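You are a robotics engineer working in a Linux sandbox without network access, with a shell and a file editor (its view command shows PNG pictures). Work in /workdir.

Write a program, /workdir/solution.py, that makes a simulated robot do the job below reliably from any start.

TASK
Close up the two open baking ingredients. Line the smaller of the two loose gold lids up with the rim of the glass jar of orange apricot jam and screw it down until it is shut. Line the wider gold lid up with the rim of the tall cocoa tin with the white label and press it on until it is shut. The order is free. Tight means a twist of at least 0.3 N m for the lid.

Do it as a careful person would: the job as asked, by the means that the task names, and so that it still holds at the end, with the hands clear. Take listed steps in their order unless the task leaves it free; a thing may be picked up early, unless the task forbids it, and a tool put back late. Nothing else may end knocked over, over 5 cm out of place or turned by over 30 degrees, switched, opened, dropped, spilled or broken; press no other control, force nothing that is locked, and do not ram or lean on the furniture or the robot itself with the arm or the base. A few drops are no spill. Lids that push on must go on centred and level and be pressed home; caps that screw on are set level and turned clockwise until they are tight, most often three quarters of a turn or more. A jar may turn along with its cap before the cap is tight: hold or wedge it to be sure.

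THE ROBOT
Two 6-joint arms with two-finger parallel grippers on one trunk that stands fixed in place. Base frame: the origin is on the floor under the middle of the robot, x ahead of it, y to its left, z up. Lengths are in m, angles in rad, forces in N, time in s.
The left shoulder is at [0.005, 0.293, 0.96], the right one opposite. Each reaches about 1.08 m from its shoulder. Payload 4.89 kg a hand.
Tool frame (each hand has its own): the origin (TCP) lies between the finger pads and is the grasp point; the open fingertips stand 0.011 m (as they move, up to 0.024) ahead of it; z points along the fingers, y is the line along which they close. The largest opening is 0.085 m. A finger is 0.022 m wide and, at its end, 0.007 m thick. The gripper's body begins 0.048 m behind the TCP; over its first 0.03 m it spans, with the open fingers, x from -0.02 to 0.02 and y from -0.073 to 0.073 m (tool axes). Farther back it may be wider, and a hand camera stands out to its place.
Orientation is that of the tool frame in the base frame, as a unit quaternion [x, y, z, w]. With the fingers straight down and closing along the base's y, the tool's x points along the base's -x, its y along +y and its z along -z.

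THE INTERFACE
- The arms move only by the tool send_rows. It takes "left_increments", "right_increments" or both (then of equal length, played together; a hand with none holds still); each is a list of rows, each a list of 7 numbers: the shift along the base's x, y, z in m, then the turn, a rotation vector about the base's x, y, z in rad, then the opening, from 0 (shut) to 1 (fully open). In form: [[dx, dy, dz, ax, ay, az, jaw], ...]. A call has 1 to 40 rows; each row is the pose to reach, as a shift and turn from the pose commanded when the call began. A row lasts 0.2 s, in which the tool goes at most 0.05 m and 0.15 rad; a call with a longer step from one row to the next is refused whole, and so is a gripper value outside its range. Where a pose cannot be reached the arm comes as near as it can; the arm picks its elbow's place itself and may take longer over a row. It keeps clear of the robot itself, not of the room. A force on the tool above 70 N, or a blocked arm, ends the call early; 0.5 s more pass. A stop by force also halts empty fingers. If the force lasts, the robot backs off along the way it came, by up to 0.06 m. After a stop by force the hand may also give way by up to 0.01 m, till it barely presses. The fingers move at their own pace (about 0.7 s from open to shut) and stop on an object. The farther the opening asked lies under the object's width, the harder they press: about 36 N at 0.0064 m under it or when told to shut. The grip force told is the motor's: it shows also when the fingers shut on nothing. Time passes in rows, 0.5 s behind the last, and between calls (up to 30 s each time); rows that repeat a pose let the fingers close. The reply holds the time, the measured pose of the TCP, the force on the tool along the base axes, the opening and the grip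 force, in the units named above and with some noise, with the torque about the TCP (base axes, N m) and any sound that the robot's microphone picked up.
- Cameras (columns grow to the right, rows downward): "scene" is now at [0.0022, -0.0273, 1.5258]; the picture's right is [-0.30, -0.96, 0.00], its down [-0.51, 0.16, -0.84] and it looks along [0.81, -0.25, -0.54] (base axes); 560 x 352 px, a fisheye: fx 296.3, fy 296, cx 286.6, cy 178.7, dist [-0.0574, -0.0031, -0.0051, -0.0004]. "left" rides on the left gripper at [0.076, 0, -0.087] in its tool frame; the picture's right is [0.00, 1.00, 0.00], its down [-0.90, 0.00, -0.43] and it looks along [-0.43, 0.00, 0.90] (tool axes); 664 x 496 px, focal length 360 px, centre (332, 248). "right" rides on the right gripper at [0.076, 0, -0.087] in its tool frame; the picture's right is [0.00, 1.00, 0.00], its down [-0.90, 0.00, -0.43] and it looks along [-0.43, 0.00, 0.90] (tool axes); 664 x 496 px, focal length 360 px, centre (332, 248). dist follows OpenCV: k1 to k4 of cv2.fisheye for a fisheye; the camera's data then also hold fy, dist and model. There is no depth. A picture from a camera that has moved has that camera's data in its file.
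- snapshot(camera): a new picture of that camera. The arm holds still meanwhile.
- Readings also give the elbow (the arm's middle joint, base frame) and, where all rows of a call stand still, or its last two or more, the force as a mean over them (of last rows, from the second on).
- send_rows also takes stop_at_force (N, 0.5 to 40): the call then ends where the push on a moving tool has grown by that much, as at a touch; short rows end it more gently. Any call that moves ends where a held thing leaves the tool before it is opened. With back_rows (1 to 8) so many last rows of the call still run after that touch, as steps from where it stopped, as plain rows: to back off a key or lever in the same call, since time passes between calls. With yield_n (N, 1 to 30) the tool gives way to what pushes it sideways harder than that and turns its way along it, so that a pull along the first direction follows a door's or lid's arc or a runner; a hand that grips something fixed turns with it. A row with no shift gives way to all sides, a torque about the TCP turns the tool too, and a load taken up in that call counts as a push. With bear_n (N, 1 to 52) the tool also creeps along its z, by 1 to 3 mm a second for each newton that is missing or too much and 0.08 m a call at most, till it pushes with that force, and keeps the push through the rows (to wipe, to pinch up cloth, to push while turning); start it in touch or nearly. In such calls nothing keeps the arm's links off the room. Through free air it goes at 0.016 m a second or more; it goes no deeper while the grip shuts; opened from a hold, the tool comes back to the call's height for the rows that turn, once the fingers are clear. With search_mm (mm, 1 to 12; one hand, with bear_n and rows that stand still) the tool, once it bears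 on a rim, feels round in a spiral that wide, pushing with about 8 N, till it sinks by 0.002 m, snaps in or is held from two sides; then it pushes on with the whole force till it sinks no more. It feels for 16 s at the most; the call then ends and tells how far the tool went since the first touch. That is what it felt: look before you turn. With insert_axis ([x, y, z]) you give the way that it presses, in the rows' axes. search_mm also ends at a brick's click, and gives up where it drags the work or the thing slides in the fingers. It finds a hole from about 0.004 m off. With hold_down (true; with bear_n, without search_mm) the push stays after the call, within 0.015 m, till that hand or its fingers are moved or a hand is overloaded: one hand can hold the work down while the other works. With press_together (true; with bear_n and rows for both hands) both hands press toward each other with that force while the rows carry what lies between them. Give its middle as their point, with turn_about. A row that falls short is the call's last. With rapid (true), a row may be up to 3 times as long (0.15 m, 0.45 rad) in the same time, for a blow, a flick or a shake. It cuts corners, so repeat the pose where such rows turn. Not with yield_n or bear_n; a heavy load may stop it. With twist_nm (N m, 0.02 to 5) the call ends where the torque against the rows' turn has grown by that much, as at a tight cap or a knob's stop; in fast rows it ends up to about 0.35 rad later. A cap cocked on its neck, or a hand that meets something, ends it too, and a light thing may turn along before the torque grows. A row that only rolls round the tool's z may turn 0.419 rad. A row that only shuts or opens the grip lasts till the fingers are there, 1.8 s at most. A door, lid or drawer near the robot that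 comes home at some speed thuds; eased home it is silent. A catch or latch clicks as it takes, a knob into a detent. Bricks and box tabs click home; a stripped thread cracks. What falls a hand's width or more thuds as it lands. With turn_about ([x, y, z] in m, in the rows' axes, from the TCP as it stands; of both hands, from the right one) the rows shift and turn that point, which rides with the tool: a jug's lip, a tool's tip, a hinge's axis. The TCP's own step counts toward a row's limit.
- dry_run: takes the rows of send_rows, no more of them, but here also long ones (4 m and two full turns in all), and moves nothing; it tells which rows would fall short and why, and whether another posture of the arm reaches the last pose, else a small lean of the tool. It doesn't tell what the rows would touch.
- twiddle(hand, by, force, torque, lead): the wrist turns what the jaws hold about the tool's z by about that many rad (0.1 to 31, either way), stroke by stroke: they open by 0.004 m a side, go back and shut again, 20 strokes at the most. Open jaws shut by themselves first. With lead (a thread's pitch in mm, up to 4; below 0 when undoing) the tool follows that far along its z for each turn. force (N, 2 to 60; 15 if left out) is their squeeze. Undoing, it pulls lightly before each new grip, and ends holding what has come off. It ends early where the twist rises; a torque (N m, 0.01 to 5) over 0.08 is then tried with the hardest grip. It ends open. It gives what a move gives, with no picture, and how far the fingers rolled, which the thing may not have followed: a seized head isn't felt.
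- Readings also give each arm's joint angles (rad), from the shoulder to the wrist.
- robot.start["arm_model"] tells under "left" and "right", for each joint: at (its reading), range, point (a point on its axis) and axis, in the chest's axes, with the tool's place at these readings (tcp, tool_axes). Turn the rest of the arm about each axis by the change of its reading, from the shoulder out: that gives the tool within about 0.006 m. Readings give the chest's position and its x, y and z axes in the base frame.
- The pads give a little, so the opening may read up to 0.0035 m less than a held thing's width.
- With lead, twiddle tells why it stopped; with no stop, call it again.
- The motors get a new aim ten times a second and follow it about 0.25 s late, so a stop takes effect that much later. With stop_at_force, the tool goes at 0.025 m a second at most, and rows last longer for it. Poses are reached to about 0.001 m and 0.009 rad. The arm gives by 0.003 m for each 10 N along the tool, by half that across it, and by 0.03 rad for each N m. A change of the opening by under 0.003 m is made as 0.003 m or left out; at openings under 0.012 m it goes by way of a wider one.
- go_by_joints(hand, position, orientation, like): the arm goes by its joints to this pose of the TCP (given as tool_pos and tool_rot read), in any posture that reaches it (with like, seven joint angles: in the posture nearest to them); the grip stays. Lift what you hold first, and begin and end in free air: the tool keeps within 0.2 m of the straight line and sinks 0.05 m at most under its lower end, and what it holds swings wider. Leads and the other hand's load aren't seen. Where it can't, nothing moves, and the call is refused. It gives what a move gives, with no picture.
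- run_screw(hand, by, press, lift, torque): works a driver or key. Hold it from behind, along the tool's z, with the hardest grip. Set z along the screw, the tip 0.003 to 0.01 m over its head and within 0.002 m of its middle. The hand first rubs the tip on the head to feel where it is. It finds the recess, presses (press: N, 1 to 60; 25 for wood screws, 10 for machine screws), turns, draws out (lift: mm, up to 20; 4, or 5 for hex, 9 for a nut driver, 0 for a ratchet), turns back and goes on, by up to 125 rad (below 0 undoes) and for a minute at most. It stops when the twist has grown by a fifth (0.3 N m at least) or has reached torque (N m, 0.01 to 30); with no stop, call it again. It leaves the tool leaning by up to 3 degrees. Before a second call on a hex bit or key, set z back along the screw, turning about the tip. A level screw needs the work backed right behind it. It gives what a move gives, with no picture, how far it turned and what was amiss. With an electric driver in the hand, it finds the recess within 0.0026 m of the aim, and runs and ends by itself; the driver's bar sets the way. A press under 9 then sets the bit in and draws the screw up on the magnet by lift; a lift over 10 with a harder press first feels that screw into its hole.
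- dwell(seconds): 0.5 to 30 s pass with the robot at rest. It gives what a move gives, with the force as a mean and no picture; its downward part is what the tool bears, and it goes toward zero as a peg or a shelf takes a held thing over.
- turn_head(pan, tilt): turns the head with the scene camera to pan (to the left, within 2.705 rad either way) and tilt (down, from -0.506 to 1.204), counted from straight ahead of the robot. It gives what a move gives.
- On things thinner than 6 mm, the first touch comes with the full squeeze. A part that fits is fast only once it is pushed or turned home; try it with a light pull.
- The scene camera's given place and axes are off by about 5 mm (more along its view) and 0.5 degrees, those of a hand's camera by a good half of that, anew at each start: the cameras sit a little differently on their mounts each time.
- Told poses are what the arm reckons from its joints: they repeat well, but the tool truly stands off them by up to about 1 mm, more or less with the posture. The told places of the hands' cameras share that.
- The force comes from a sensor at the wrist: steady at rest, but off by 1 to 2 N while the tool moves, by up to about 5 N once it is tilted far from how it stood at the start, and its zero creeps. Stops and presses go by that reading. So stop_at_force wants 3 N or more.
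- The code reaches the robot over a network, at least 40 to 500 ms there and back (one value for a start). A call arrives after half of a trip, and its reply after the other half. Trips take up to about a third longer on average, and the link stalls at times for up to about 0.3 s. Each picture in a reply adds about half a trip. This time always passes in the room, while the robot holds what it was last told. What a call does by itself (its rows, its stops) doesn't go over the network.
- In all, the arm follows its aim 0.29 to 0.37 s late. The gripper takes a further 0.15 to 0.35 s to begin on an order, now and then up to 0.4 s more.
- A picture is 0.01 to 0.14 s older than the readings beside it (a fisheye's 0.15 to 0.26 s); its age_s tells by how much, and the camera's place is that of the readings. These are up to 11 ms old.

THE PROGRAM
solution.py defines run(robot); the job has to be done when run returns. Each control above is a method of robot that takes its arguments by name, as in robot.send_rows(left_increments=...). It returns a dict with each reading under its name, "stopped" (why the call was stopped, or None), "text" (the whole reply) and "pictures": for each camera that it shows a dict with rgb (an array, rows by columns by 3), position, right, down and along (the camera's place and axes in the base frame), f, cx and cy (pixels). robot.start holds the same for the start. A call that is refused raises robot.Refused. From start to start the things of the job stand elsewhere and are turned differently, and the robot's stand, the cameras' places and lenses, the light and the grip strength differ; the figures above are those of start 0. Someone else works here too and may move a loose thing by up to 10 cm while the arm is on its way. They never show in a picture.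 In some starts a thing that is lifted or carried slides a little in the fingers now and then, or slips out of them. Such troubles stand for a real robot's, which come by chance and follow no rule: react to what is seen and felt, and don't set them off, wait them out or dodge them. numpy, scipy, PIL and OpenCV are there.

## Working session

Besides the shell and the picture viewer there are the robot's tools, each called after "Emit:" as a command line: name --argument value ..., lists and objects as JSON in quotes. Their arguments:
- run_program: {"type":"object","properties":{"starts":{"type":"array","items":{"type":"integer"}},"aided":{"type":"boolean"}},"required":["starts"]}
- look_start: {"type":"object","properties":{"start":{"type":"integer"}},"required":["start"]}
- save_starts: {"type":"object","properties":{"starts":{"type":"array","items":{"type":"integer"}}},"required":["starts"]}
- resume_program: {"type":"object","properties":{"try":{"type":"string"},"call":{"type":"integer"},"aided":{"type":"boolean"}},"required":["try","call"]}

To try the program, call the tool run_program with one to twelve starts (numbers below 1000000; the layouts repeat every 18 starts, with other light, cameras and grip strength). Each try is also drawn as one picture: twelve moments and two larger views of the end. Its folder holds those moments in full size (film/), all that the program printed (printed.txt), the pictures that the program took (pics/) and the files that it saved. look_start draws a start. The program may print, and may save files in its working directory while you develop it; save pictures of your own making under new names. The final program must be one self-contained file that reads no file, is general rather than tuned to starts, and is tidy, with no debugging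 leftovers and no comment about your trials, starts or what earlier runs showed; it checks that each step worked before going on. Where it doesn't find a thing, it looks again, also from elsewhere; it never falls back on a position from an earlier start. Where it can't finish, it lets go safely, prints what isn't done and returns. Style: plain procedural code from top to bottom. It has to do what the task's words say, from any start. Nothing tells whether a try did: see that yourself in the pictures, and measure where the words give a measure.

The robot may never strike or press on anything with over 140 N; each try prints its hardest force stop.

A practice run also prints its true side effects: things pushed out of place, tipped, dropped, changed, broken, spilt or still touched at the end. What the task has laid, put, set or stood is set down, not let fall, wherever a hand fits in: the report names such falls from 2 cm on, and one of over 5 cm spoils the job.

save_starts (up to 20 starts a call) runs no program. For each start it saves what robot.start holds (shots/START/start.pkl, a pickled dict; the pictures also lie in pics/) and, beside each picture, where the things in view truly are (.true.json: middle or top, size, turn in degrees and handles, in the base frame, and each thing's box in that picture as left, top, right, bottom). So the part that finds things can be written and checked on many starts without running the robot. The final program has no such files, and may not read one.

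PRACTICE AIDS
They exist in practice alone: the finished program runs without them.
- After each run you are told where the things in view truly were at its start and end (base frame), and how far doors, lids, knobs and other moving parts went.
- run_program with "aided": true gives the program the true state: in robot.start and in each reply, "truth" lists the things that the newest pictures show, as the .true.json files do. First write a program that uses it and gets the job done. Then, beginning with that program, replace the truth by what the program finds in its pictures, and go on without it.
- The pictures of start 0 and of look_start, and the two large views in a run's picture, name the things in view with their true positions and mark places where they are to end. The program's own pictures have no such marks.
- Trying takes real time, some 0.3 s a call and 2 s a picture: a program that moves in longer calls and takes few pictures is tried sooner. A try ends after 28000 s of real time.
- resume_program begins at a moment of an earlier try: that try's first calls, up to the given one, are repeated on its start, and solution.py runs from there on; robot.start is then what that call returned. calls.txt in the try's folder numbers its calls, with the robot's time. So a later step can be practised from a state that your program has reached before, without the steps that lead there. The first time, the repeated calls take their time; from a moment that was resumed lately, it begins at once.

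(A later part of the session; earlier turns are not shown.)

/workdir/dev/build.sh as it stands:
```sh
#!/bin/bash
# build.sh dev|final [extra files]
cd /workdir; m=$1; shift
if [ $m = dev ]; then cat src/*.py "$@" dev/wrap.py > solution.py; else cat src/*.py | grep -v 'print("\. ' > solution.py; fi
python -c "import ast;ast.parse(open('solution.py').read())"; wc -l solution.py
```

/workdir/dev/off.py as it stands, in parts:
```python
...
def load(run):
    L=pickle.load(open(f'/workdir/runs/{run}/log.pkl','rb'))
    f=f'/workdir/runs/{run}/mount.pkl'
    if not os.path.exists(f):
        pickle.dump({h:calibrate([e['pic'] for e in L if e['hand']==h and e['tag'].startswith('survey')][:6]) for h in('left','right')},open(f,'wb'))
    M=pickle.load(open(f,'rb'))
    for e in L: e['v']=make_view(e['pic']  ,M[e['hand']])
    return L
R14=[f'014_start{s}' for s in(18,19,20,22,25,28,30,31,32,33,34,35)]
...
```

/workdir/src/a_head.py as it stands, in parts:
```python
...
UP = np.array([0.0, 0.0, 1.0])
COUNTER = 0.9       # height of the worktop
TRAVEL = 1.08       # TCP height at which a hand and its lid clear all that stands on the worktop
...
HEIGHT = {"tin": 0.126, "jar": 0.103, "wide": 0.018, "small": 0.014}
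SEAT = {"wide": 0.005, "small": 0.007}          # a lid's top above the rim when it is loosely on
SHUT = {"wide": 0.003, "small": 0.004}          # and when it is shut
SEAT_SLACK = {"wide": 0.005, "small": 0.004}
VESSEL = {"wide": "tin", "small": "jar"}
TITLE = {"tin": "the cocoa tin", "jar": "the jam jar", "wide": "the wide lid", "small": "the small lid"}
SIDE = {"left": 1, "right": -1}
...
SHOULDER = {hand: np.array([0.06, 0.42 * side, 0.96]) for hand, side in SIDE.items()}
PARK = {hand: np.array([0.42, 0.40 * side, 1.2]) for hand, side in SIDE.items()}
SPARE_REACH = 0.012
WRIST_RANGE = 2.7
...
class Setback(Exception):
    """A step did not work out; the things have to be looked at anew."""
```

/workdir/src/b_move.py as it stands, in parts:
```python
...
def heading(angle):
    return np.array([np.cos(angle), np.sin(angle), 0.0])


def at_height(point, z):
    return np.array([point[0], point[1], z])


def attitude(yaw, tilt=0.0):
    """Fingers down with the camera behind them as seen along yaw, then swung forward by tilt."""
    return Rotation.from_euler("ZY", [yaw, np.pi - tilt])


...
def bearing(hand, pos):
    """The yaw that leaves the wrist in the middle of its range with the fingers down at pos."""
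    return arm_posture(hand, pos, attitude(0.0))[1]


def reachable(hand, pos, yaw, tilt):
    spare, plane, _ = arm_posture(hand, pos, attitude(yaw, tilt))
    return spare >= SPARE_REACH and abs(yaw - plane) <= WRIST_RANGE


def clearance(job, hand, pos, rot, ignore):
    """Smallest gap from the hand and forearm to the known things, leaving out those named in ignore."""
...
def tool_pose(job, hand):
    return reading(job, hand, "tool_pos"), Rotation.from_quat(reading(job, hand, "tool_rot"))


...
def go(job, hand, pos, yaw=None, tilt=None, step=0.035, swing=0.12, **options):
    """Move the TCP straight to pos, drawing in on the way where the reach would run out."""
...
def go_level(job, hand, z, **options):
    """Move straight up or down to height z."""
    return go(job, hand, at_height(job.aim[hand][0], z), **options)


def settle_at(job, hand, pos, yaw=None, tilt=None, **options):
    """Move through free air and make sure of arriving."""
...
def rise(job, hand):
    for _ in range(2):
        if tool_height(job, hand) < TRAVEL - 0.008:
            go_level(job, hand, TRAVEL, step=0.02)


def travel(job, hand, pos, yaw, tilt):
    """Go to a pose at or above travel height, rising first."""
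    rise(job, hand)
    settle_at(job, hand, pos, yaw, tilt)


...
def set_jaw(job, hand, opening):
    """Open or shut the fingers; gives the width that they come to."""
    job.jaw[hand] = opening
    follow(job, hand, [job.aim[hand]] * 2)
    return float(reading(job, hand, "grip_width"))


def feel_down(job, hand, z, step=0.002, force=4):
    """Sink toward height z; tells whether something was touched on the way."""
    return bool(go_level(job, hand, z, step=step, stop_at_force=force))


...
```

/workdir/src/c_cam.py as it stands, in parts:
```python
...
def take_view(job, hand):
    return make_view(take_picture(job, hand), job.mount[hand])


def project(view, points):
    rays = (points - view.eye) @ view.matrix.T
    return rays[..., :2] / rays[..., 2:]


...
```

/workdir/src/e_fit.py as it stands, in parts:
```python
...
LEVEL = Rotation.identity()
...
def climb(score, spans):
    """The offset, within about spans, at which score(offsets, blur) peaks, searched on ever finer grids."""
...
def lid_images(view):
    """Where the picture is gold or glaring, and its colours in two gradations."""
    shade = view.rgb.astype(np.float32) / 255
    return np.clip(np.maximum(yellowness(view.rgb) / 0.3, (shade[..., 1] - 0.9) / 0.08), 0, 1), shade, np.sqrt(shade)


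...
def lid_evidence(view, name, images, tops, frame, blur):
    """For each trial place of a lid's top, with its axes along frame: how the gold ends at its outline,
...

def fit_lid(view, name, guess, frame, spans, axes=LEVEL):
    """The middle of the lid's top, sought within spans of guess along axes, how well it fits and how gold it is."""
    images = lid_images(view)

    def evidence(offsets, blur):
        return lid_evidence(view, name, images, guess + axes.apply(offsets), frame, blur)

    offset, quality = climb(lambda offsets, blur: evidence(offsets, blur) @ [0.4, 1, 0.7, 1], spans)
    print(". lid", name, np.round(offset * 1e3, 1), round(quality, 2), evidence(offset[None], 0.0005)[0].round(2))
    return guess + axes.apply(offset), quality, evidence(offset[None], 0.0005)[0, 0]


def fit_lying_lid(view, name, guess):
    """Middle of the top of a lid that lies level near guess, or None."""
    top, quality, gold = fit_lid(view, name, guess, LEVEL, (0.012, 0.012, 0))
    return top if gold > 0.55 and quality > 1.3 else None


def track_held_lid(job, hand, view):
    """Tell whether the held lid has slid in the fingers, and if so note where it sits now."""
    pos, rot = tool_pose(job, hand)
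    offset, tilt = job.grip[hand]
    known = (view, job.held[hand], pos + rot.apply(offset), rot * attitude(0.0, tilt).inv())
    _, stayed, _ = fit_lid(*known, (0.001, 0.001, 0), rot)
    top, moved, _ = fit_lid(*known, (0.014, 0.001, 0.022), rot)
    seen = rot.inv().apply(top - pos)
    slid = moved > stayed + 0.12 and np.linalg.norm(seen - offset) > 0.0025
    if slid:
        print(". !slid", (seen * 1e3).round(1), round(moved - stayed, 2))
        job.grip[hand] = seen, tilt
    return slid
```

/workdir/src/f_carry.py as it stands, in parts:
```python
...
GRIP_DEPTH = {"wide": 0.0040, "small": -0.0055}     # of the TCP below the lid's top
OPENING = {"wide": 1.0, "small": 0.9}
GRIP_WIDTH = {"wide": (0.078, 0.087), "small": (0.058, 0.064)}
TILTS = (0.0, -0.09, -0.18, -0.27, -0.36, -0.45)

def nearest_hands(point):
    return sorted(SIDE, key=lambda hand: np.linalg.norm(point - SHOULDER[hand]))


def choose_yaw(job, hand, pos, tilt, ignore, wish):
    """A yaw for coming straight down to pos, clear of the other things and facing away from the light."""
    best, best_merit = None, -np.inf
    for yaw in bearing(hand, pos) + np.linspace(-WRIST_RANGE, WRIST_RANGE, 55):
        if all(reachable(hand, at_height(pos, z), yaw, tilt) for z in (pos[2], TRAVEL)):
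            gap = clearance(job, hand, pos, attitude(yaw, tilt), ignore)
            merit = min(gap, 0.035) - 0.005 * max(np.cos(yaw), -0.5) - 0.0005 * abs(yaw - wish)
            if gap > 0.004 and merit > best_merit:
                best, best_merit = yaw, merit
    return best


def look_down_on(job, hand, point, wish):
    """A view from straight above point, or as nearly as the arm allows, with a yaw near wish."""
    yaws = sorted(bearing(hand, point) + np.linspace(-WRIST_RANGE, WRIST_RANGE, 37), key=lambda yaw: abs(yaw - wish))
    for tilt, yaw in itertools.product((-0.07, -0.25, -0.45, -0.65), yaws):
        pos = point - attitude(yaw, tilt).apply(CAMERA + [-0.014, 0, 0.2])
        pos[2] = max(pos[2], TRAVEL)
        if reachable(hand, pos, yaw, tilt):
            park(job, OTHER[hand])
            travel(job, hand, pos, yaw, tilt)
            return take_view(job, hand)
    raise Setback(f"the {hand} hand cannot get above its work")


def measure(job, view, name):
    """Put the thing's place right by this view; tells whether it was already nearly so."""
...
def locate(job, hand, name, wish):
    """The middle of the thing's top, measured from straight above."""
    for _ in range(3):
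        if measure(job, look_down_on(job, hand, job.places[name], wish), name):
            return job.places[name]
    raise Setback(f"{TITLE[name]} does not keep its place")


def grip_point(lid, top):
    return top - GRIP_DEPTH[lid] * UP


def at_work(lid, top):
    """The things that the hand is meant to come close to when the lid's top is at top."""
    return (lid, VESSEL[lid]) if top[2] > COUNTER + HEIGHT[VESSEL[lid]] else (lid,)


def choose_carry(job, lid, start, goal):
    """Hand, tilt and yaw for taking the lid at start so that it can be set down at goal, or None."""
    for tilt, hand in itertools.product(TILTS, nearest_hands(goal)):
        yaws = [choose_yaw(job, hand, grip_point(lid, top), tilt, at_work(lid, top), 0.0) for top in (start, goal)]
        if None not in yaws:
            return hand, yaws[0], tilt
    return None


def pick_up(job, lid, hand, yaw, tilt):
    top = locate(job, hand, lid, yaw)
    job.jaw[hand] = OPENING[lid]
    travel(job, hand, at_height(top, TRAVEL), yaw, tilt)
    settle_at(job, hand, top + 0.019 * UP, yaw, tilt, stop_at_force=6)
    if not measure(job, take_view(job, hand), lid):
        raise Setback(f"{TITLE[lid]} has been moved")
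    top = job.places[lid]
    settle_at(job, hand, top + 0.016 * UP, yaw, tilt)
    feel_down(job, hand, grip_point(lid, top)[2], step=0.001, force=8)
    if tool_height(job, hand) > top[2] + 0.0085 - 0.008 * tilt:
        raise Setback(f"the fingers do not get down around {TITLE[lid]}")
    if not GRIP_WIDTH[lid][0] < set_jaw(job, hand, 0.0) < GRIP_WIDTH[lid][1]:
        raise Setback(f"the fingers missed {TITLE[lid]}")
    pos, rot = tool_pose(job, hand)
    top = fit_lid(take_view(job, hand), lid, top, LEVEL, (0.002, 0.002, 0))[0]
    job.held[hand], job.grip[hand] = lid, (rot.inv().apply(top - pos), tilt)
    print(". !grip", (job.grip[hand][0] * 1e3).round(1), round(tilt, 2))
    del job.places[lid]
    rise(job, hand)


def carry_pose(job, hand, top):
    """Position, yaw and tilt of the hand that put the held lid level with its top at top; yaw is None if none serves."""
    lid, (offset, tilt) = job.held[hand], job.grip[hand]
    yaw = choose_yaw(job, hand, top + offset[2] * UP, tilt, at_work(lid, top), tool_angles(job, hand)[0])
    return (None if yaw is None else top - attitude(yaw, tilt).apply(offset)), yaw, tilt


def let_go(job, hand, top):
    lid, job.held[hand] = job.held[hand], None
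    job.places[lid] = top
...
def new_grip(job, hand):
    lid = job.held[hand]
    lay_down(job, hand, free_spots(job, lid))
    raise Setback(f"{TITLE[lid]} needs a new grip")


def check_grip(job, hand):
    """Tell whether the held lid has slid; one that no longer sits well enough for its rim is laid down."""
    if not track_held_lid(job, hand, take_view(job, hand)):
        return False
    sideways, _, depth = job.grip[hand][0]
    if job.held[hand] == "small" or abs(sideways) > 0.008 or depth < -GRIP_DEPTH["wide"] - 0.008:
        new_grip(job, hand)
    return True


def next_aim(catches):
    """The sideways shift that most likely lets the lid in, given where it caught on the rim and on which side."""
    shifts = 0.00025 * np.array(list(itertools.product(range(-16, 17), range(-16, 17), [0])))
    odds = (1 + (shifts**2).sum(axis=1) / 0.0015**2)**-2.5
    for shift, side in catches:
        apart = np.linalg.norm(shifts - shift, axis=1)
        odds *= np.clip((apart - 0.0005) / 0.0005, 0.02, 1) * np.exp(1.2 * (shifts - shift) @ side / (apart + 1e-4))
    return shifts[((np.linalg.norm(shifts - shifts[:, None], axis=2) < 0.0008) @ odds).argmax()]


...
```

```bash
cd /workdir && grep -v -E "survey|<park" runs/020_start1/log.txt | awk '/!hold/{c++} c==1' | cut -c1-330 | head -8; grep "\. fit" runs/020_start1/log.txt | head -3; grep -v -E "survey|<park" runs/020_start2/log.txt | awk '/slipped/{c++} c==1' | cut -c1-200 | head -24
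```

```text
. !hold 10
#169 t297.1 go<settle_at<travel<hold_jar<close_jar l  p[0.52, -0.2887, 1.1518] F[2.1, 14.7, 2.7] M[-1.42, 0.52, -1.53] w0.0852/0.1 
#170 t298.2 go<settle_at<travel<hold_jar<close_jar l  p[0.5204, -0.2889, 1.1523] F[2.7, 17.6, 2.9] M[-1.66, 0.58, -1.86] w0.0852/0.0 
#171 t299.2 go<settle_at<travel<hold_jar<close_jar l  p[0.5204, -0.2884, 1.1521] F[2.0, 17.3, 3.3] M[-1.65, 0.6, -1.86] w0.0852/0.1 ["left hand out of reach, approached as far as the arm can: row 1 (row 1: the arm would meet the robot's body; short by 0.002 m and 0.052 rad)"]
setback: the left hand falls short of its aim
. find wide 0.018 [ 0.583 -0.279] 0.38
. find wide 0.13 [ 0.565 -0.157] 0.65
. find wide 0.137 [ 0.568 -0.157] 0.52
. fit 20 left hand would fall short: row 2, 3, 4, 5, 6, 7, 8 (row 2: the arm would meet the other arm; short by 0.028 m and 0.035 rad; no clear posture reaches
. fit 15 left hand would fall short: row 2, 3, 4, 5, 6, 7 (row 2: the arm would meet the robot's body; short by 0.018 m and 0.035 rad; another posture of the a
. fit 10 every row is in reach
setback: the wide lid slipped out of the fingers
#43 t98.6 go<go_level<rise<get_clear r  p[0.7291, -0.0306, 1.0794] F[-1.0, 0.2, -0.5] M[-0.03, -0.14, 0.01] w0.0/33.2 
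#44 t100.1 set_jaw<get_clear r  p[0.7291, -0.0306, 1.0794] F[-0.8, -0.1, -0.4] M[0.02, -0.12, 0.0] w0.0/32.9 
#45 t102.5 set_jaw<get_clear r  p[0.7291, -0.0306, 1.0794] F[-0.6, 0.1, -0.5] M[-0.02, -0.1, 0.01] w0.0851/0.0 
#46 t113.2 get_clear r seconds=10 p[0.7291, -0.0306, 1.0794] F[-0.6, -0.3, -0.5] M[0.04, -0.09, 0.0] w0.0851/0.0 
. find wide 0.018 [ 0.718 -0.159] 0.75
. find small 0.014 [ 0.618 -0.09 ] 0.84
. find tin 0.126 [ 0.73  -0.027] 0.86
. find jar 0.068 [ 0.643 -0.209] 0.71
. plan ('right', np.float64(2.887172226139186), 0.0)
#74 t180.1 go<settle_at<travel<look_down_on<locate< r  p[0.661, -0.1475, 1.1211] F[-0.3, 0.2, 0.4] M[-0.02, -0.07, 0.03] w0.0851/0.1 
#75 t183.8 go<settle_at<travel<look_down_on<locate< r  p[0.6504, -0.1415, 1.0804] F[-0.7, 0.1, 0.6] M[-0.01, -0.12, 0.01] w0.0851/0.1 
#76 pic29 look_down_on<locate<pick_up<fe ('wide', 0.72, -0.159, 0.909, 180) ('tin', 0.73, -0.028, 0.963, 0)
. lid wide [2.1 1.2 0. ] 1.21 [0.48 0.98 0.1  0.  ]
setback: the wide lid is no longer where it was
. find wide 0.018 [ 0.718 -0.159] 0.75
. find small 0.014 [ 0.618 -0.09 ] 0.85
. find tin 0.126 [ 0.73  -0.027] 0.86
. find jar 0.068 [ 0.643 -0.209] 0.69
. plan ('right', np.float64(2.887172226139186), 0.0)
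#103 t249.8 go<settle_at<travel<look_down_on<locate< r  p[0.661, -0.1483, 1.1211] F[-0.5, 1.0, 0.0] M[-0.14, -0.09, 0.02] w0.0851/0.0 
#104 t253.5 go<settle_at<travel<look_down_on<locate< r  p[0.6507, -0.1415, 1.0802] F[-0.3, 0.4, 0.2] M[-0.04, -0.07, 0.0] w0.0851/0.1 
#105 pic42 look_down_on<locate<pick_up<fe ('wide', 0.72, -0.159, 0.909, 180) ('tin', 0.73, -0.028, 0.963, 0)
. lid wide [ 1.4 -1.3  0. ] 1.22 [0.48 0.97 0.1  0.  ]
```

```bash
cd /workdir && ls shots | tr '\n' ' '; ls shots/0 shots/0/pics; python - <<'E'
import pickle, numpy as np, cv2
ims=[]
for s in range(18):
    d=pickle.load(open(f'shots/{s}/start.pkl','rb'))
    im=cv2.resize(np.asarray(d['pictures']['scene']['rgb']),None,fx=0.75,fy=0.75,interpolation=cv2.INTER_AREA).copy()
    cv2.putText(im,str(s),(4,18),0,0.6,(255,0,0),2); ims.append(im)
ims+= [ims[0]*0]*2
cv2.imwrite('dev/sheet_scene.png',np.vstack([np.hstack(ims[i:i+4]) for i in range(0,20,4)])[...,::-1])
E
```

```text
0 1 10 11 12 13 14 15 16 17 2 3 4 5 6 7 8 9 shots/0:
pics
start.pkl

shots/0/pics:
000_left.json
000_left.png
000_left.true.json
000_right.json
000_right.png
000_right.true.json
000_scene.json
000_scene.png
000_scene.true.json
```

View /workdir/dev/sheet_scene.png

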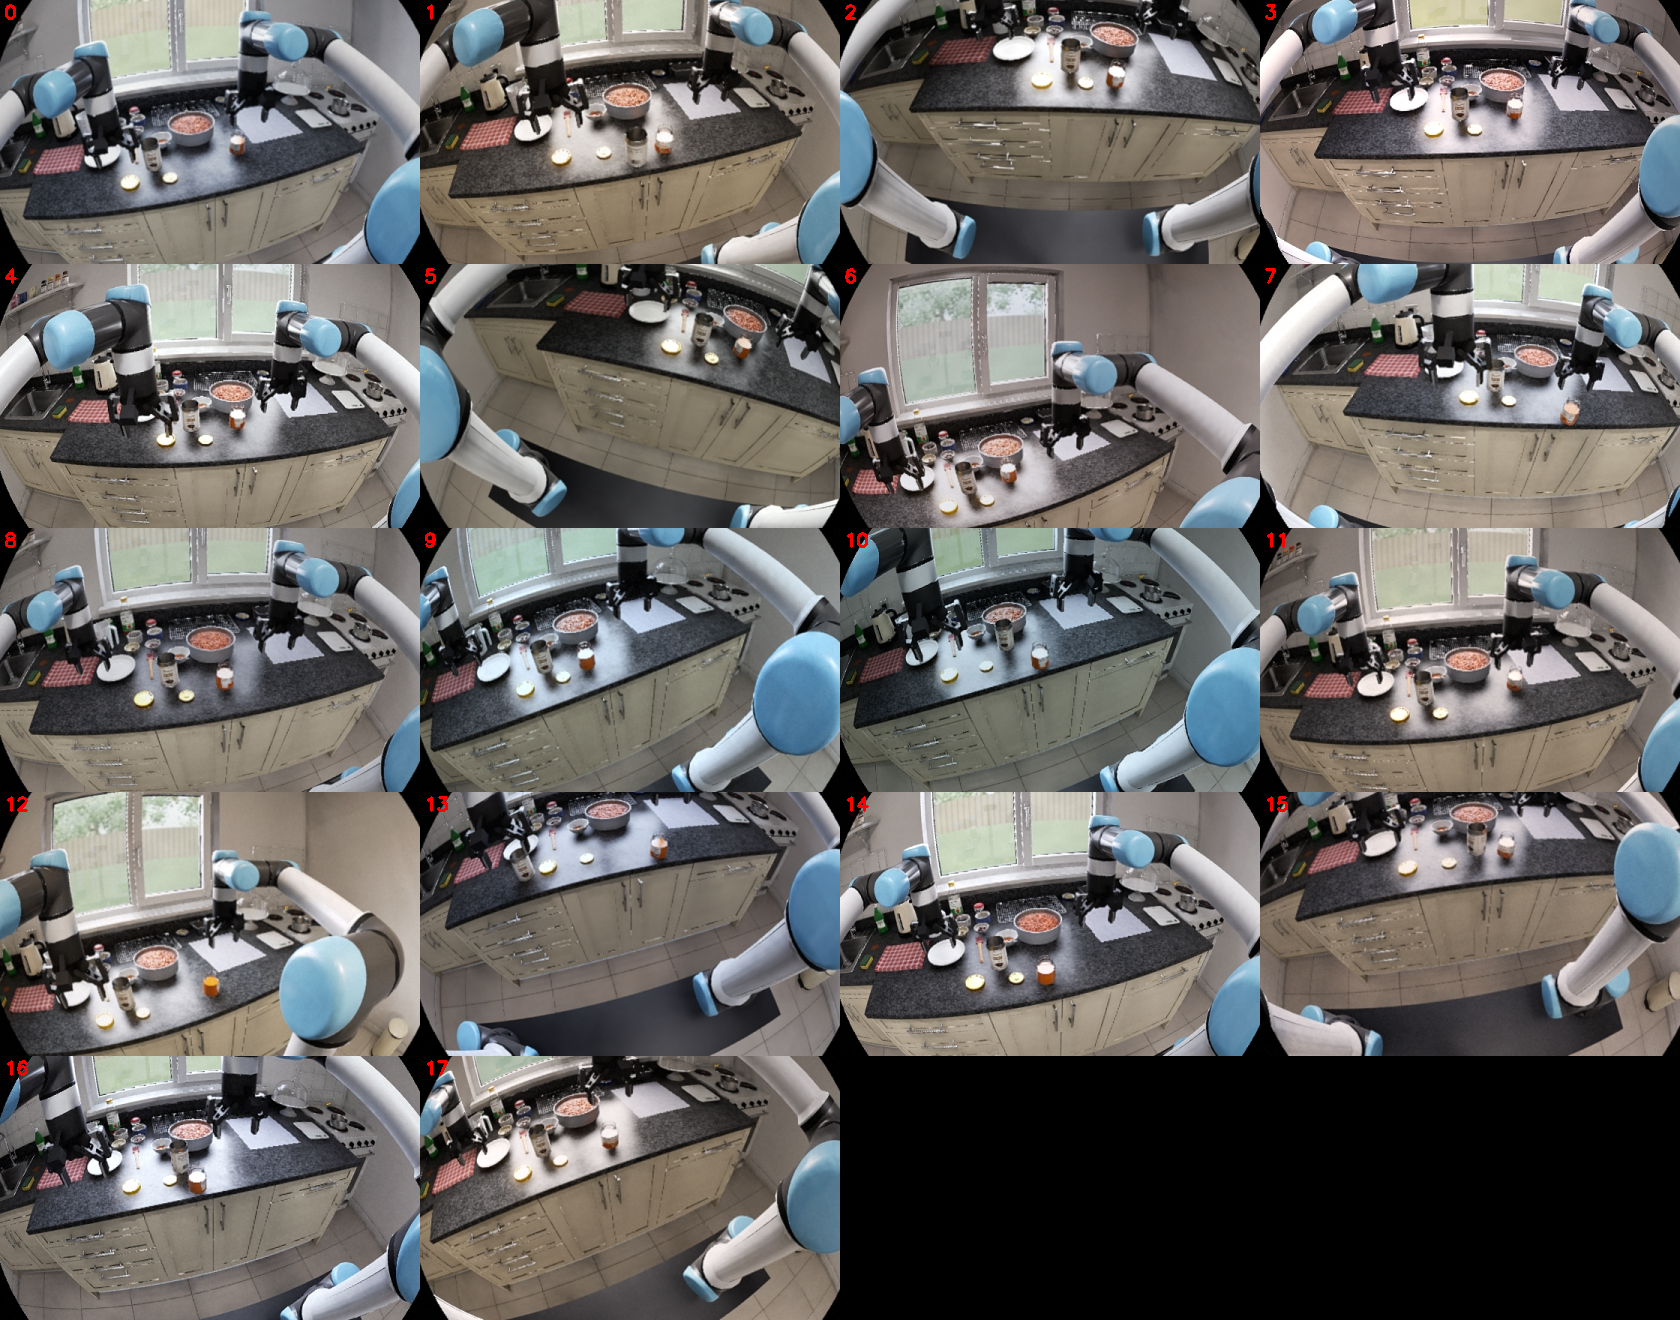

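```bash
cd /workdir && cat dev/off.py; cat dev/t16.py; nproc
```

```text
import pickle,os,sys,glob,time
import numpy as np,cv2
src=''.join(open(f).read() for f in sorted(glob.glob('/workdir/src/*.py')))
exec(compile(src,'core','exec'))
def load(run):
    L=pickle.load(open(f'/workdir/runs/{run}/log.pkl','rb'))
    f=f'/workdir/runs/{run}/mount.pkl'
    if not os.path.exists(f):
        pickle.dump({h:calibrate([e['pic'] for e in L if e['hand']==h and e['tag'].startswith('survey')][:6]) for h in('left','right')},open(f,'wb'))
    M=pickle.load(open(f,'rb'))
    for e in L: e['v']=make_view(e['pic']  ,M[e['hand']])
    return L
R14=[f'014_start{s}' for s in(18,19,20,22,25,28,30,31,32,33,34,35)]
R11=[f'011_start{s}' for s in(1,2,3,5,6,7,8,9,11,12,13)]
exec(open('/workdir/dev/off.py').read())
import io,contextlib
rng=np.random.default_rng(0); np.set_printoptions(suppress=True,linewidth=200)
S={}
def add(k,v): S.setdefault(k,[]).append(v)
I=LEVEL
with contextlib.redirect_stdout(io.StringIO()):
  for run in R14+R11+[f'019_start{s}' for s in(0,1,5,8,10)]:
    got={}
    for e in load(run):
        for n in('wide','small'):
            if n not in e['truth']: continue
            c=np.array(e['truth'][n]['centre'])+UP*HEIGHT[n]/2; px=project(e['v'],c)
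            if c[2]<.93: c[2]=.9+HEIGHT[n]
            kind='top' if (e['tag']=='over' or e['tag'].startswith('look_down_on<locate')) and abs(px[0]-332)<30 and 50<px[1]<150 else 'low' if e['tag']==n+'_low' or (e['tag'].startswith('pick_up') and abs(e['tcp'][2]-c[2]-.019)<.001 and abs(px[0]-332)<30) else None
            if not kind: continue
            if c[2]>.93: kind+='on'
            p,q,g=fit_lid(e['v'],n,c+np.r_[rng.uniform(-.005,.005,2),0],I,(.012,.012,0)); add((n,kind,'true'),(q,g,np.linalg.norm(p-c)*1e3))
            key=(n,e['hand'],c[2]>.93,round(c[0],2))
            if key in got: add((n,kind,'again'),[np.linalg.norm(p-got[key])*1e3])
            got[key]=p
            for d in(0.02,0.035,0.06):
                p,q,g=fit_lid(e['v'],n,c+d*heading(rng.uniform(0,7)),I,(.012,.012,0)); add((n,kind,'false'),(q,g if np.linalg.norm(p-c)>.004 else 0))
        if e['tag']=='over' and 'jar' in e['truth']:
            c=at_height(e['truth']['jar']['centre'],1.01); px=project(e['v'],c)
            if abs(px[0]-332)<30 and 50<px[1]<150: add('openjar',fit_lid(e['v'],'small',c,I,(.012,.012,0))[1:])
for k,v in S.items(): print(k,len(v),np.round([np.min(v,0),np.median(v,0),np.max(v,0)],2).T.tolist())
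2
```

```bash
cd /workdir && cat > dev/t23.py <<'E'
exec(open('/workdir/dev/off.py').read())
import io,contextlib
rng=np.random.default_rng(0); np.set_printoptions(suppress=True,linewidth=200)
S={}
def add(k,v): S.setdefault(k,[]).append(v)
I=LEVEL
def ev(v,n,c):
    p=fit_lid(v,n,c,I,(.012,.012,0))[0]
    e=lid_evidence(v,n,lid_images(v),p[None],I,.0005)[0]
    return p,np.r_[e@[.4,1,.7,1],e]
with contextlib.redirect_stdout(io.StringIO()):
  for run in R14+[os.path.basename(d) for d in glob.glob('runs/019_*')+glob.glob('runs/020_*')]:
    cnt={}
    for e in load(run):
        for n in('wide','small'):
            if n not in e['truth']: continue
            c=np.array(e['truth'][n]['centre'])+UP*HEIGHT[n]/2; px=project(e['v'],c)
            if c[2]<.93: c[2]=.9+HEIGHT[n]
            kind='top' if (e['tag']=='over' or e['tag'].startswith(('look_down_on<locate','close_jar'))) and abs(px[0]-332)<30 and 50<px[1]<150 else 'low' if e['tag']==n+'_low' or (e['tag'].startswith('pick_up') and abs(e['tcp'][2]-c[2]-.019)<.001 and abs(px[0]-332)<30) else None
            if not kind or c[2]>1.04: continue
            if c[2]>.93: kind+='on'
            if (e['truth'][n].get('tilt') or 0)>90: kind+='FLIP'
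            cnt[n,kind]=cnt.get((n,kind),0)+1
            if cnt[n,kind]>2: continue
            p,x=ev(e['v'],n,c+np.r_[rng.uniform(-.005,.005,2),0]); add((n,kind,'true'),x)
            for d in(0.02,0.05):
                p,x=ev(e['v'],n,c+d*heading(rng.uniform(0,7)))
                if np.linalg.norm(p-c)>.004: add((n,'false'),x)
        if (e['tag']=='over' or e['tag'].startswith('look_down_on<locate<put_on')) and 'jar' in e['truth']:
            for ves,n in(('jar','small'),('tin','wide')):
              if ves in e['truth']:
                c=at_height(e['truth'][ves]['centre'],.9+HEIGHT[ves]+SEAT[n]); px=project(e['v'],c)
                if abs(px[0]-332)<30 and 50<px[1]<150 and cnt.get(ves,0)<2: cnt[ves]=cnt.get(ves,0)+1; add(('open',ves),ev(e['v'],n,c)[1])
pickle.dump(S,open('dev/t23.pkl','wb'))
for k,v in sorted(S.items()): print(k,len(v),*['%.2f-%.2f'%x for x in zip(np.min(v,0),np.max(v,0))])
E
time python dev/t23.py
```

```text
('open', 'jar') 53 1.15-1.43 0.41-0.66 0.71-0.92 0.25-0.56 0.00-0.00
('open', 'tin') 42 0.90-1.08 -0.03-0.21 0.68-0.83 0.25-0.41 0.00-0.00
('small', 'false') 210 0.62-1.09 -0.13-0.54 0.35-0.73 0.16-0.40 0.00-0.21
('small', 'low', 'true') 22 1.62-2.00 0.89-0.98 0.71-0.91 0.42-0.82 0.17-0.30
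('small', 'top', 'true') 50 1.51-1.74 0.72-0.96 0.92-0.99 0.42-0.60 0.00-0.00
('small', 'topFLIP', 'true') 2 1.34-1.38 0.52-0.53 0.89-0.92 0.34-0.35 0.00-0.00
('small', 'topon', 'true') 34 1.46-1.69 0.50-0.96 0.83-0.95 0.46-0.63 0.00-0.00
('wide', 'false') 157 0.45-1.13 -0.03-0.31 0.28-0.76 0.15-0.37 0.00-0.18
('wide', 'low', 'true') 18 1.79-2.00 0.90-0.99 0.89-0.97 0.39-0.63 0.15-0.22
('wide', 'top', 'true') 46 1.52-1.86 0.67-0.98 0.93-0.99 0.45-0.71 0.00-0.00
('wide', 'topFLIP', 'true') 2 1.24-1.25 0.46-0.50 0.98-0.98 0.10-0.11 0.00-0.00
('wide', 'topon', 'true') 17 1.64-1.79 0.79-0.96 0.93-0.99 0.50-0.62 0.00-0.00
real	2m13.701s
user	2m12.620s
sys	0m9.636s
```

```bash
cd /workdir && python - <<'E'
def sub(f, a, b):
    s = open(f).read(); assert s.count(a) == 1, (f, a, s.count(a)); open(f, 'w').write(s.replace(a, b))
def between(f, a, b, new):
    s = open(f).read(); i = s.index(a); j = s.index(b, i); open(f, 'w').write(s[:i] + new + s[j:])
sub('src/a_head.py', '''PARK = {hand: np.array([0.42, 0.40 * side, 1.2]) for hand, side in SIDE.items()}''',
 '''PARK = {"left": np.array([0.42, 0.40, 1.2]), "right": np.array([0.42, -0.62, 1.2])}''')
sub('src/a_head.py', 'SEAT_SLACK = {"wide": 0.005, "small": 0.004}', 'SEAT_SLACK = {"wide": 0.006, "small": 0.003}')
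between('src/e_fit.py', 'def fit_lid(', 'def track_held_lid', '''def fit_lid(view, name, guess, frame, spans, axes=LEVEL):
    """The middle of the lid's top, sought within spans of guess along axes, and how well it fits there."""
    images = lid_images(view)

    def score(offsets, blur):
        return lid_evidence(view, name, images, guess + axes.apply(offsets), frame, blur) @ [0.4, 1, 0.7, 1]

    offset, quality = climb(score, spans)
    print(". lid", name, np.round(offset * 1e3, 1), round(quality, 2), lid_evidence(view, name, images, guess + axes.apply(offset[None]), frame, 0.0005)[0].round(2))
    return guess + axes.apply(offset), quality


def fit_lying_lid(view, name, guess):
    """Middle of the top of a lid that lies level near guess, or None."""
    top, quality = fit_lid(view, name, guess, LEVEL, (0.012, 0.012, 0))
    return top if quality > 1.2 else None


''')
sub('src/e_fit.py', '_, stayed, _ = fit_lid', '_, stayed = fit_lid')
sub('src/e_fit.py', 'top, moved, _ = fit_lid', 'top, moved = fit_lid')
sub('src/e_fit.py', '''    """Tell whether the held lid has slid in the fingers, and if so note where it sits now."""''', '''    """Whether the held lid has slid in the fingers and whether it is seen clearly; notes where it sits now."""''')
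sub('src/e_fit.py', '''    return slid
''', '''    return slid, moved > 1.5
''')
between('src/f_carry.py', 'def check_grip', 'def next_aim', '''def check_grip(job, hand):
    """Tell whether the held lid has slid; one that no longer sits well enough for its rim is laid down."""
    slid, clear = track_held_lid(job, hand, take_view(job, hand))
    sideways, _, depth = job.grip[hand][0]
    if slid and (not clear or abs(sideways) > 0.008 or not -0.008 < depth + GRIP_DEPTH[job.held[hand]] < 0.004):
        new_grip(job, hand)
    return slid


''')
between('src/f_carry.py', 'def choose_yaw', 'def look_down_on', '''def choose_yaw(job, hand, pos, tilt, ignore, wish, entry=0.0, yaws=None):
    """A yaw for coming straight down to pos, or entry beyond it, clear of other things and facing from the light."""
    best, best_merit = None, -np.inf
    for yaw in yaws or bearing(hand, pos) + np.linspace(-WRIST_RANGE, WRIST_RANGE, 55):
        ends = pos, pos + entry * heading(yaw)
        if all(reachable(hand, at_height(end, z), yaw, tilt) for end in ends for z in (pos[2], TRAVEL)):
            gap = min(clearance(job, hand, end, attitude(yaw, tilt), ignore) for end in ends)
            merit = min(gap, 0.035) - 0.005 * max(np.cos(yaw), -0.5) - 0.0005 * abs(yaw - wish)
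            if gap > 0.004 and merit > best_merit:
                best, best_merit = yaw, merit
    return best


''')
sub('src/f_carry.py', '''OPENING = {"wide": 1.0, "small": 0.9}
''', '''OPENING = {"wide": 1.0, "small": 0.9}
ENTRY = {"wide": 0.025, "small": 0.0}               # the fingers come down this far beyond the lid's middle
''')
sub('src/f_carry.py', '"wide": (0.078, 0.087)', '"wide": (0.081, 0.087)')
sub('src/f_carry.py', '''def grip_point(lid, top):
    return top - GRIP_DEPTH[lid] * UP''', '''def grip_point(lid, top, tilt=0.0):
    return top - (GRIP_DEPTH[lid] + 0.008 * tilt) * UP''')
between('src/f_carry.py', 'def choose_carry', 'def carry_pose', '''def choose_carry(job, lid, start, goal):
    """Hand, yaw and tilt for taking the lid at start so that it can be set down at goal, or None."""
    for tilt, hand in itertools.product(TILTS, nearest_hands(goal)):
        yaws = [choose_yaw(job, hand, grip_point(lid, top), tilt, at_work(lid, top), 0.0, entry)
                for top, entry in ((start, ENTRY[lid]), (goal, 0.0))]
        if None not in yaws:
            return hand, yaws[0], tilt
    return None


def grasp(job, lid, hand, yaw, tilt):
    """Slide the fingers level onto the lid, so that it cannot jam between them, and shut them; tells if it is centred."""
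    settle_at(job, hand, job.places[lid] + 0.019 * UP, yaw, tilt, stop_at_force=6)
    if not measure(job, take_view(job, hand), lid):
        raise Setback(f"{TITLE[lid]} has been moved")
    grip = grip_point(lid, job.places[lid], tilt)
    settle_at(job, hand, at_height(grip + ENTRY[lid] * heading(yaw), COUNTER + HEIGHT[lid] + 0.019), yaw, tilt)
    if feel_down(job, hand, grip[2], force=5) or go(job, hand, grip, step=0.002, stop_at_force=5):
        raise Setback(f"the fingers do not get around {TITLE[lid]}")
    width = set_jaw(job, hand, 0.0)
    job.places[lid], _ = fit_lid(take_view(job, hand), lid, job.places[lid] - 0.006 * heading(yaw), LEVEL,
                                 (0.01, 0.003, 0), attitude(yaw))
    print(". !grasp", round(np.degrees(yaw) % 22.5), width, round((job.places[lid] - grip) @ heading(yaw) * 1e3, 1))
    return GRIP_WIDTH[lid][0] < width < GRIP_WIDTH[lid][1] and np.linalg.norm((job.places[lid] - grip)[:2]) < 0.004


def pick_up(job, lid, hand, yaw, tilt):
    """Take the lid and lift it; where the fingers push it along, they try another side of its rim."""
    top = locate(job, hand, lid, yaw)
    job.jaw[hand] = OPENING[lid]
    travel(job, hand, at_height(top, TRAVEL), yaw, tilt)
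    for turn in (0.2, 0.1, 0.2, 0.1, 0.2):
        if grasp(job, lid, hand, yaw, tilt):
            pos, rot = tool_pose(job, hand)
            job.held[hand], job.grip[hand] = lid, (rot.inv().apply(job.places.pop(lid) - pos), tilt)
            print(". !grip", (job.grip[hand][0] * 1e3).round(1), round(tilt, 2))
            return rise(job, hand)
        set_jaw(job, hand, OPENING[lid])
        go(job, hand, job.aim[hand][0] + ENTRY[lid] / 2 * heading(yaw), step=0.003)
        go_level(job, hand, top[2] + 0.019, step=0.005)
        yaw = choose_yaw(job, hand, grip_point(lid, job.places[lid]), tilt, (lid,), 0.0, ENTRY[lid], [yaw - turn, yaw + turn])
        if yaw is None:
            break
    raise Setback(f"the fingers miss {TITLE[lid]}")


''')
E
dev/build.sh dev
cat > dev/forces.sh <<'E'
#!/bin/bash
# forces in free-air moves
cd /workdir; python - "$@" <<'P'
import sys,glob,re,numpy as np
for d in sorted(sum((glob.glob(f'runs/{p}*') for p in sys.argv[1:]),[])):
    for l in open(d+'/log.txt'):
        m=re.match(r'#\d+ t\S+ (\S+) .* F(\[.*?\])',l)
        if m and re.search('travel|rise|park|release|let_go',m.group(1)) and (np.linalg.norm(eval(m.group(2)))>(7 if 'hold_j' in m.group(1) or 'release' in m.group(1) else 3.5) or 'short' in l): print(d[5:],l[:210].strip())
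P
E
chmod +x dev/forces.sh; dev/forces.sh 020 | awk '{c[$1]++} c[$1]<4'
```

```text
961 solution.py
020_start1 #169 t297.1 go<settle_at<travel<hold_jar<close_jar l  p[0.52, -0.2887, 1.1518] F[2.1, 14.7, 2.7] M[-1.42, 0.52, -1.53] w0.0852/0.1
020_start1 #170 t298.2 go<settle_at<travel<hold_jar<close_jar l  p[0.5204, -0.2889, 1.1523] F[2.7, 17.6, 2.9] M[-1.66, 0.58, -1.86] w0.0852/0.0
020_start1 #171 t299.2 go<settle_at<travel<hold_jar<close_jar l  p[0.5204, -0.2884, 1.1521] F[2.0, 17.3, 3.3] M[-1.65, 0.6, -1.86] w0.0852/0.1 ["left hand out of reach, approached as far as the arm can: row 1 (row 1: the
020_start6 #50 t106.7 go<go_level<let_go<close_tin r  p[0.7823, -0.03, 1.0389] F[0.7, 0.3, -4.0] M[-0.04, 0.1, 0.01] w0.0858/0.1
020_start6 #51 t108.2 go<go_level<rise<let_go<close_tin r  p[0.7826, -0.0301, 1.0795] F[0.6, 0.3, -3.9] M[-0.05, 0.08, 0.01] w0.0858/0.1
020_start6 #52 t109.8 go<settle_at<travel<look_down_on<locate< r  p[0.7111, -0.0231, 1.139] F[0.5, 0.1, -3.6] M[-0.02, 0.07, 0.0] w0.0858/0.0
```

Emit:
run_program --starts '[1,2,3,5,6,16,17,7]' --aided true

```text
start 1: the program ran to its end; ended at 339 s after 163 calls; force stops 0; side effects: none; picture: runs/021_start1/film.png
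truly, at the start (base frame, m): apricot jam jar middle [0.598, -0.276, 0.951], turned -135.0 degrees; cocoa tin middle [0.563, -0.157, 0.963], turned 131.0 degrees; lid middle [0.63, 0.13, 0.909], turned -90.0 degrees; lid middle [0.62, -0.04, 0.907], turned -90.0 degrees
truly, at the end (base frame, m): apricot jam jar middle [0.599, -0.275, 0.951], turned -135.0 degrees; cocoa tin middle [0.562, -0.157, 0.963], turned 130.0 degrees; lid middle [0.599, -0.275, 1.0], turned -27.0 degrees
truly, parts that move: top drawer slides from 0 (shut) to 475 (open) mm: 0 at the start, 0 to 0 on the way, 0 at the end; second drawer slides from 0 (shut) to 475 (open) mm: 0 at the start, 0 to 0 on the way, 0 at the end; left middle cupboard door turns from 0 (shut) to 108 (open) degrees: 0 at the start, 0 to 0 on the way, 0 at the end; right middle cupboard door turns from 0 (shut) to 108 (open) degrees: 0 at the start, 0 to 0 on the way, 0 at the end
grasp 8 0.0849 0.1; grip [ 0.  -0.2 -3.4] 0.0; seated 1 -1.3 [-0.   0.4]; pressed 1.0288; the cocoa tin is shut; grasp 15 0.0612 0.3; grip [-0.6  0.4  5.2] 0.0; seated 0 -0.7 [-0.3 -0.3]; hold 10; twist 261 0.51; the jam jar is shut

start 2: the program ran to its end; ended at 347 s after 146 calls; force stops 0; side effects: none; picture: runs/021_start2/film.png
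truly, at the start (base frame, m): apricot jam jar middle [0.641, -0.208, 0.951], turned -17.0 degrees; cocoa tin middle [0.73, -0.03, 0.963], turned -90.0 degrees; lid middle [0.63, 0.08, 0.909], turned -90.0 degrees; lid middle [0.62, -0.09, 0.907], turned -90.0 degrees; side plate middle [0.858, 0.229, 0.916], turned -70.0 degrees; side plate middle [0.858, 0.23, 0.91], turned -90.0 degrees
truly, at the end (base frame, m): apricot jam jar middle [0.642, -0.208, 0.951], turned -18.0 degrees; cocoa tin middle [0.73, -0.03, 0.963], turned -90.0 degrees
truly, parts that move: top drawer slides from 0 (shut) to 475 (open) mm: 0 at the start, 0 to 0 on the way, 0 at the end; second drawer slides from 0 (shut) to 475 (open) mm: 0 at the start, 0 to 0 on the way, 0 at the end; left middle cupboard door turns from 0 (shut) to 108 (open) degrees: 0 at the start, 0 to 0 on the way, 0 at the end
grasp 17 0.0851 -0.8; grip [ 1.1  0.4 -3.8] 0.0; seated 0 -0.6 [-0.   0.3]; pressed 1.0283; the cocoa tin is shut; grasp 5 0.0611 0.2; grip [-0.   0.3  5.4] 0.0; seated 0 -0.7 [0.3 0.4]; hold -25; twist 263 0.53; the jam jar is shut

start 3: the program ran to its end; ended at 375 s after 164 calls; force stops 0; side effects: none; picture: runs/021_start3/film.png
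truly, at the start (base frame, m): apricot jam jar middle [0.776, -0.223, 0.951], turned -69.0 degrees; cocoa tin middle [0.78, 0.02, 0.963], turned -90.0 degrees; lid middle [0.68, 0.13, 0.909], turned -90.0 degrees; lid middle [0.67, -0.04, 0.907], turned -90.0 degrees
truly, at the end (base frame, m): apricot jam jar middle [0.778, -0.222, 0.951], turned -70.0 degrees; cocoa tin middle [0.78, 0.02, 0.963], turned -90.0 degrees
truly, parts that move: top drawer slides from 0 (shut) to 475 (open) mm: 0 at the start, 0 to 0 on the way, 0 at the end; second drawer slides from 0 (shut) to 475 (open) mm: 0 at the start, 0 to 0 on the way, 0 at the end; left middle cupboard door turns from 0 (shut) to 108 (open) degrees: 0 at the start, 0 to 0 on the way, 0 at the end
grasp 12 0.084 -0.2; grip [ 0.5 -0.5 -3.8] 0.0; slid [ 0.5 -0.4 -8.3] 0.62; seated 0 0.9 [ 0.2 -0. ]; pressed 1.0287; the cocoa tin is shut; grasp 7 0.0604 -0.0; grip [0.2 0.2 5.7] 0.0; slid [0.3 0.1 2.9] 0.2; seated 1 -0.8 [1.3 0.8]; hold -25; twist 262 0.51; the jam jar is shut

start 5: the program ran to its end; ended at 382 s after 177 calls; force stops 0; side effects: none; picture: runs/021_start5/film.png
truly, at the start (base frame, m): apricot jam jar middle [0.77, -0.224, 0.951], turned 151.0 degrees; cocoa tin middle [0.78, -0.03, 0.963], turned -90.0 degrees; lid middle [0.67, -0.09, 0.907], turned -90.0 degrees; lid middle [0.68, 0.08, 0.909], turned -90.0 degrees
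truly, at the end (base frame, m): apricot jam jar middle [0.768, -0.223, 0.951], turned 151.0 degrees; cocoa tin middle [0.78, -0.031, 0.963], turned -91.0 degrees
truly, parts that move: top drawer slides from 0 (shut) to 475 (open) mm: 0 at the start, 0 to 0 on the way, 0 at the end; second drawer slides from 0 (shut) to 475 (open) mm: 0 at the start, 0 to 0 on the way, 0 at the end; left middle cupboard door turns from 0 (shut) to 108 (open) degrees: 0 at the start, 0 to 0 on the way, 0 at the end
grasp 21 0.0853 -11.2; grasp 9 0.0842 -0.1; grip [ 0.7  0.6 -3.9] 0.0; slid [-0.9  0.8 -1.1] 0.28; seated 2 2.1 [-0.4  0.6]; pressed 1.0276; the cocoa tin is shut; grasp 4 0.0608 0.1; grip [-0.4  0.2  6. ] 0.0; seated 0 -0.8 [0.5 0.3]; hold -25; twist 261 0.52; the jam jar is shut

start 6: the program ran to its end; ended at 365 s after 166 calls; force stops 0; side effects: none; picture: runs/021_start6/film.png
truly, at the start (base frame, m): apricot jam jar middle [0.787, -0.227, 0.951], turned 155.0 degrees; cocoa tin middle [0.78, -0.03, 0.963], turned -90.0 degrees; lid middle [0.68, 0.08, 0.909], turned -90.0 degrees; lid middle [0.67, -0.09, 0.907], turned -90.0 degrees
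truly, at the end (base frame, m): apricot jam jar middle [0.787, -0.228, 0.951], turned 154.0 degrees; cocoa tin middle [0.779, -0.03, 0.963], turned -90.0 degrees
truly, parts that move: top drawer slides from 0 (shut) to 475 (open) mm: 0 at the start, 0 to 0 on the way, 0 at the end; second drawer slides from 0 (shut) to 475 (open) mm: 0 at the start, 0 to 0 on the way, 0 at the end; left middle cupboard door turns from 0 (shut) to 108 (open) degrees: 0 at the start, 0 to 0 on the way, 0 at the end
grasp 21 0.0851 -10.2; grasp 9 0.0845 0.0; grip [-0.2 -0.3 -3.8] 0.0; seated 0 -0.7 [-0.2  0.1]; pressed 1.0283; the cocoa tin is shut; grasp 9 0.0605 0.6; grip [-0.2 -0.4  5.6] 0.0; seated 0 -0.8 [0.2 0. ]; hold -25; twist 261 0.52; the jam jar is shut

start 16: the program ran to its end; ended at 345 s after 149 calls; force stops 0; side effects: none; picture: runs/021_start16/film.png
truly, at the start (base frame, m): apricot jam jar middle [0.648, -0.144, 0.951], turned 24.0 degrees; cocoa tin middle [0.804, -0.101, 0.963], turned 179.0 degrees
truly, at the end (base frame, m): apricot jam jar middle [0.649, -0.144, 0.951], turned 23.0 degrees; cocoa tin middle [0.803, -0.103, 0.963], turned 180.0 degrees
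truly, parts that move: top drawer slides from 0 (shut) to 475 (open) mm: 0 at the start, 0 to 0 on the way, 0 at the end; second drawer slides from 0 (shut) to 475 (open) mm: 0 at the start, 0 to 0 on the way, 0 at the end; left middle cupboard door turns from 0 (shut) to 108 (open) degrees: 0 at the start, 0 to 0 on the way, 0 at the end
grasp 11 0.0839 -0.2; grip [ 0.2  0.2 -2.2] -0.18; seated 0 -0.4 [ 0.2 -0.3]; pressed 1.0283; the cocoa tin is shut; grasp 10 0.0612 -0.2; grip [0.6 0.4 5.6] 0.0; seated 0 -0.8 [ 0.3 -0.5]; hold -25; twist 262 0.51; the jam jar is shut

start 17: the program ran to its end; ended at 520 s after 198 calls; force stops 0; side effects: none; picture: runs/021_start17/film.png
truly, at the start (base frame, m): apricot jam jar middle [0.679, -0.263, 0.951], turned -98.0 degrees; cocoa tin middle [0.78, 0.02, 0.963], turned -90.0 degrees; lid middle [0.68, 0.13, 0.909], turned -90.0 degrees; lid middle [0.67, -0.04, 0.907], turned -90.0 degrees; side plate middle [0.908, 0.279, 0.916], turned -70.0 degrees; side plate middle [0.908, 0.28, 0.91], turned -90.0 degrees
truly, at the end (base frame, m): apricot jam jar middle [0.678, -0.265, 0.951], turned -100.0 degrees; cocoa tin middle [0.778, 0.02, 0.963], turned -90.0 degrees
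truly, parts that move: top drawer slides from 0 (shut) to 475 (open) mm: 0 at the start, 0 to 0 on the way, 0 at the end; second drawer slides from 0 (shut) to 475 (open) mm: 0 at the start, 0 to 0 on the way, 0 at the end; left middle cupboard door turns from 0 (shut) to 108 (open) degrees: 0 at the start, 0 to 0 on the way, 0 at the end
grasp 12 0.084 -0.4; grip [ 0.8  0.8 -3.8] 0.0; slid [ -0.2   0.7 -16.4] 1.13; setback: the wide lid needs a new grip; grasp 18 0.0852 -0.6; grip [ 0.7  0.9 -3.7] 0.0; seated 0 -0.4 [-0.1  0.3]; pressed 1.0283; the cocoa tin is shut; grasp 7 0.0604 0.1; grip [-0.3  0.6  6. ] 0.0; seated 0 -0.5 [-0.1  0.4]; hold -25; twist 261 0.51; the jam jar is shut

start 7: the program ran to its end; ended at 404 s after 162 calls; force stops 0; side effects: none; picture: runs/021_start7/film.png
truly, at the start (base frame, m): apricot jam jar middle [0.631, -0.337, 0.951], turned 178.0 degrees; cocoa tin middle [0.83, -0.03, 0.963], turned -90.0 degrees; lid middle [0.72, -0.09, 0.907], turned -90.0 degrees
truly, at the end (base frame, m): apricot jam jar middle [0.632, -0.337, 0.951], turned 178.0 degrees; cocoa tin middle [0.83, -0.03, 0.963], turned -91.0 degrees; lid middle [0.632, -0.337, 1.0], turned -23.0 degrees
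truly, parts that move: top drawer slides from 0 (shut) to 475 (open) mm: 0 at the start, 0 to 0 on the way, 0 at the end; second drawer slides from 0 (shut) to 475 (open) mm: 0 at the start, 0 to 0 on the way, 0 at the end; left middle cupboard door turns from 0 (shut) to 108 (open) degrees: 0 at the start, 0 to 0 on the way, 0 at the end; right middle cupboard door turns from 0 (shut) to 108 (open) degrees: 0 at the start, 0 to 0 on the way, 0 at the end
grasp 19 0.0851 -10.2; grasp 8 0.0848 -0.3; grip [ 0.7  0.4 -2.1] -0.18; seated 0 -0.7 [-0.   0.3]; pressed 1.0285; the cocoa tin is shut; grasp 8 0.0605 0.3; grip [-0.3  0.2  5.6] 0.0; slid [-2.3  0.2  7.8] 0.33; seated 0 -2.8 [ 0.  -0.4]; hold -25; twist 274 0.52; the jam jar is shut
```

```bash
cd /workdir && cat > dev/t24.py <<'E'
import sys, glob, pickle, numpy as np
for d in sorted(sum((glob.glob(f'runs/{p}*') for p in sys.argv[1:]), [])):
    try: log = pickle.load(open(d + '/log.pkl', 'rb'))
    except Exception: continue
    for n in ('wide', 'small'):
        last = None
        for k, e in enumerate(log):
            if n not in e['truth']: continue
            c = np.array(e['truth'][n]['centre'])
            if last is not None and c[2] < 0.92 and np.linalg.norm(c - last) > 0.015 and (last[2] < 0.92 or e['truth'][n].get('tilt', 0) > 10): print(d[5:], n, k, e['tag'][:20], last, c, e['truth'][n].get('tilt'))
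            last = c
E
python dev/t24.py 011 014 019 020 021; dev/forces.sh 021 | awk '{c[$1]++} c[$1]<4'
```

```text
011_start5 wide 14 tin_beside [0.681 0.079 1.062] [0.663 0.08  0.909] 180
019_start12 small 38 look_down_on<locate< [ 0.689 -0.413  1.011] [ 0.799 -0.453  0.907] 180
020_start2 wide 17 survey [ 0.663 -0.024  1.116] [ 0.72  -0.159  0.909] 180
```

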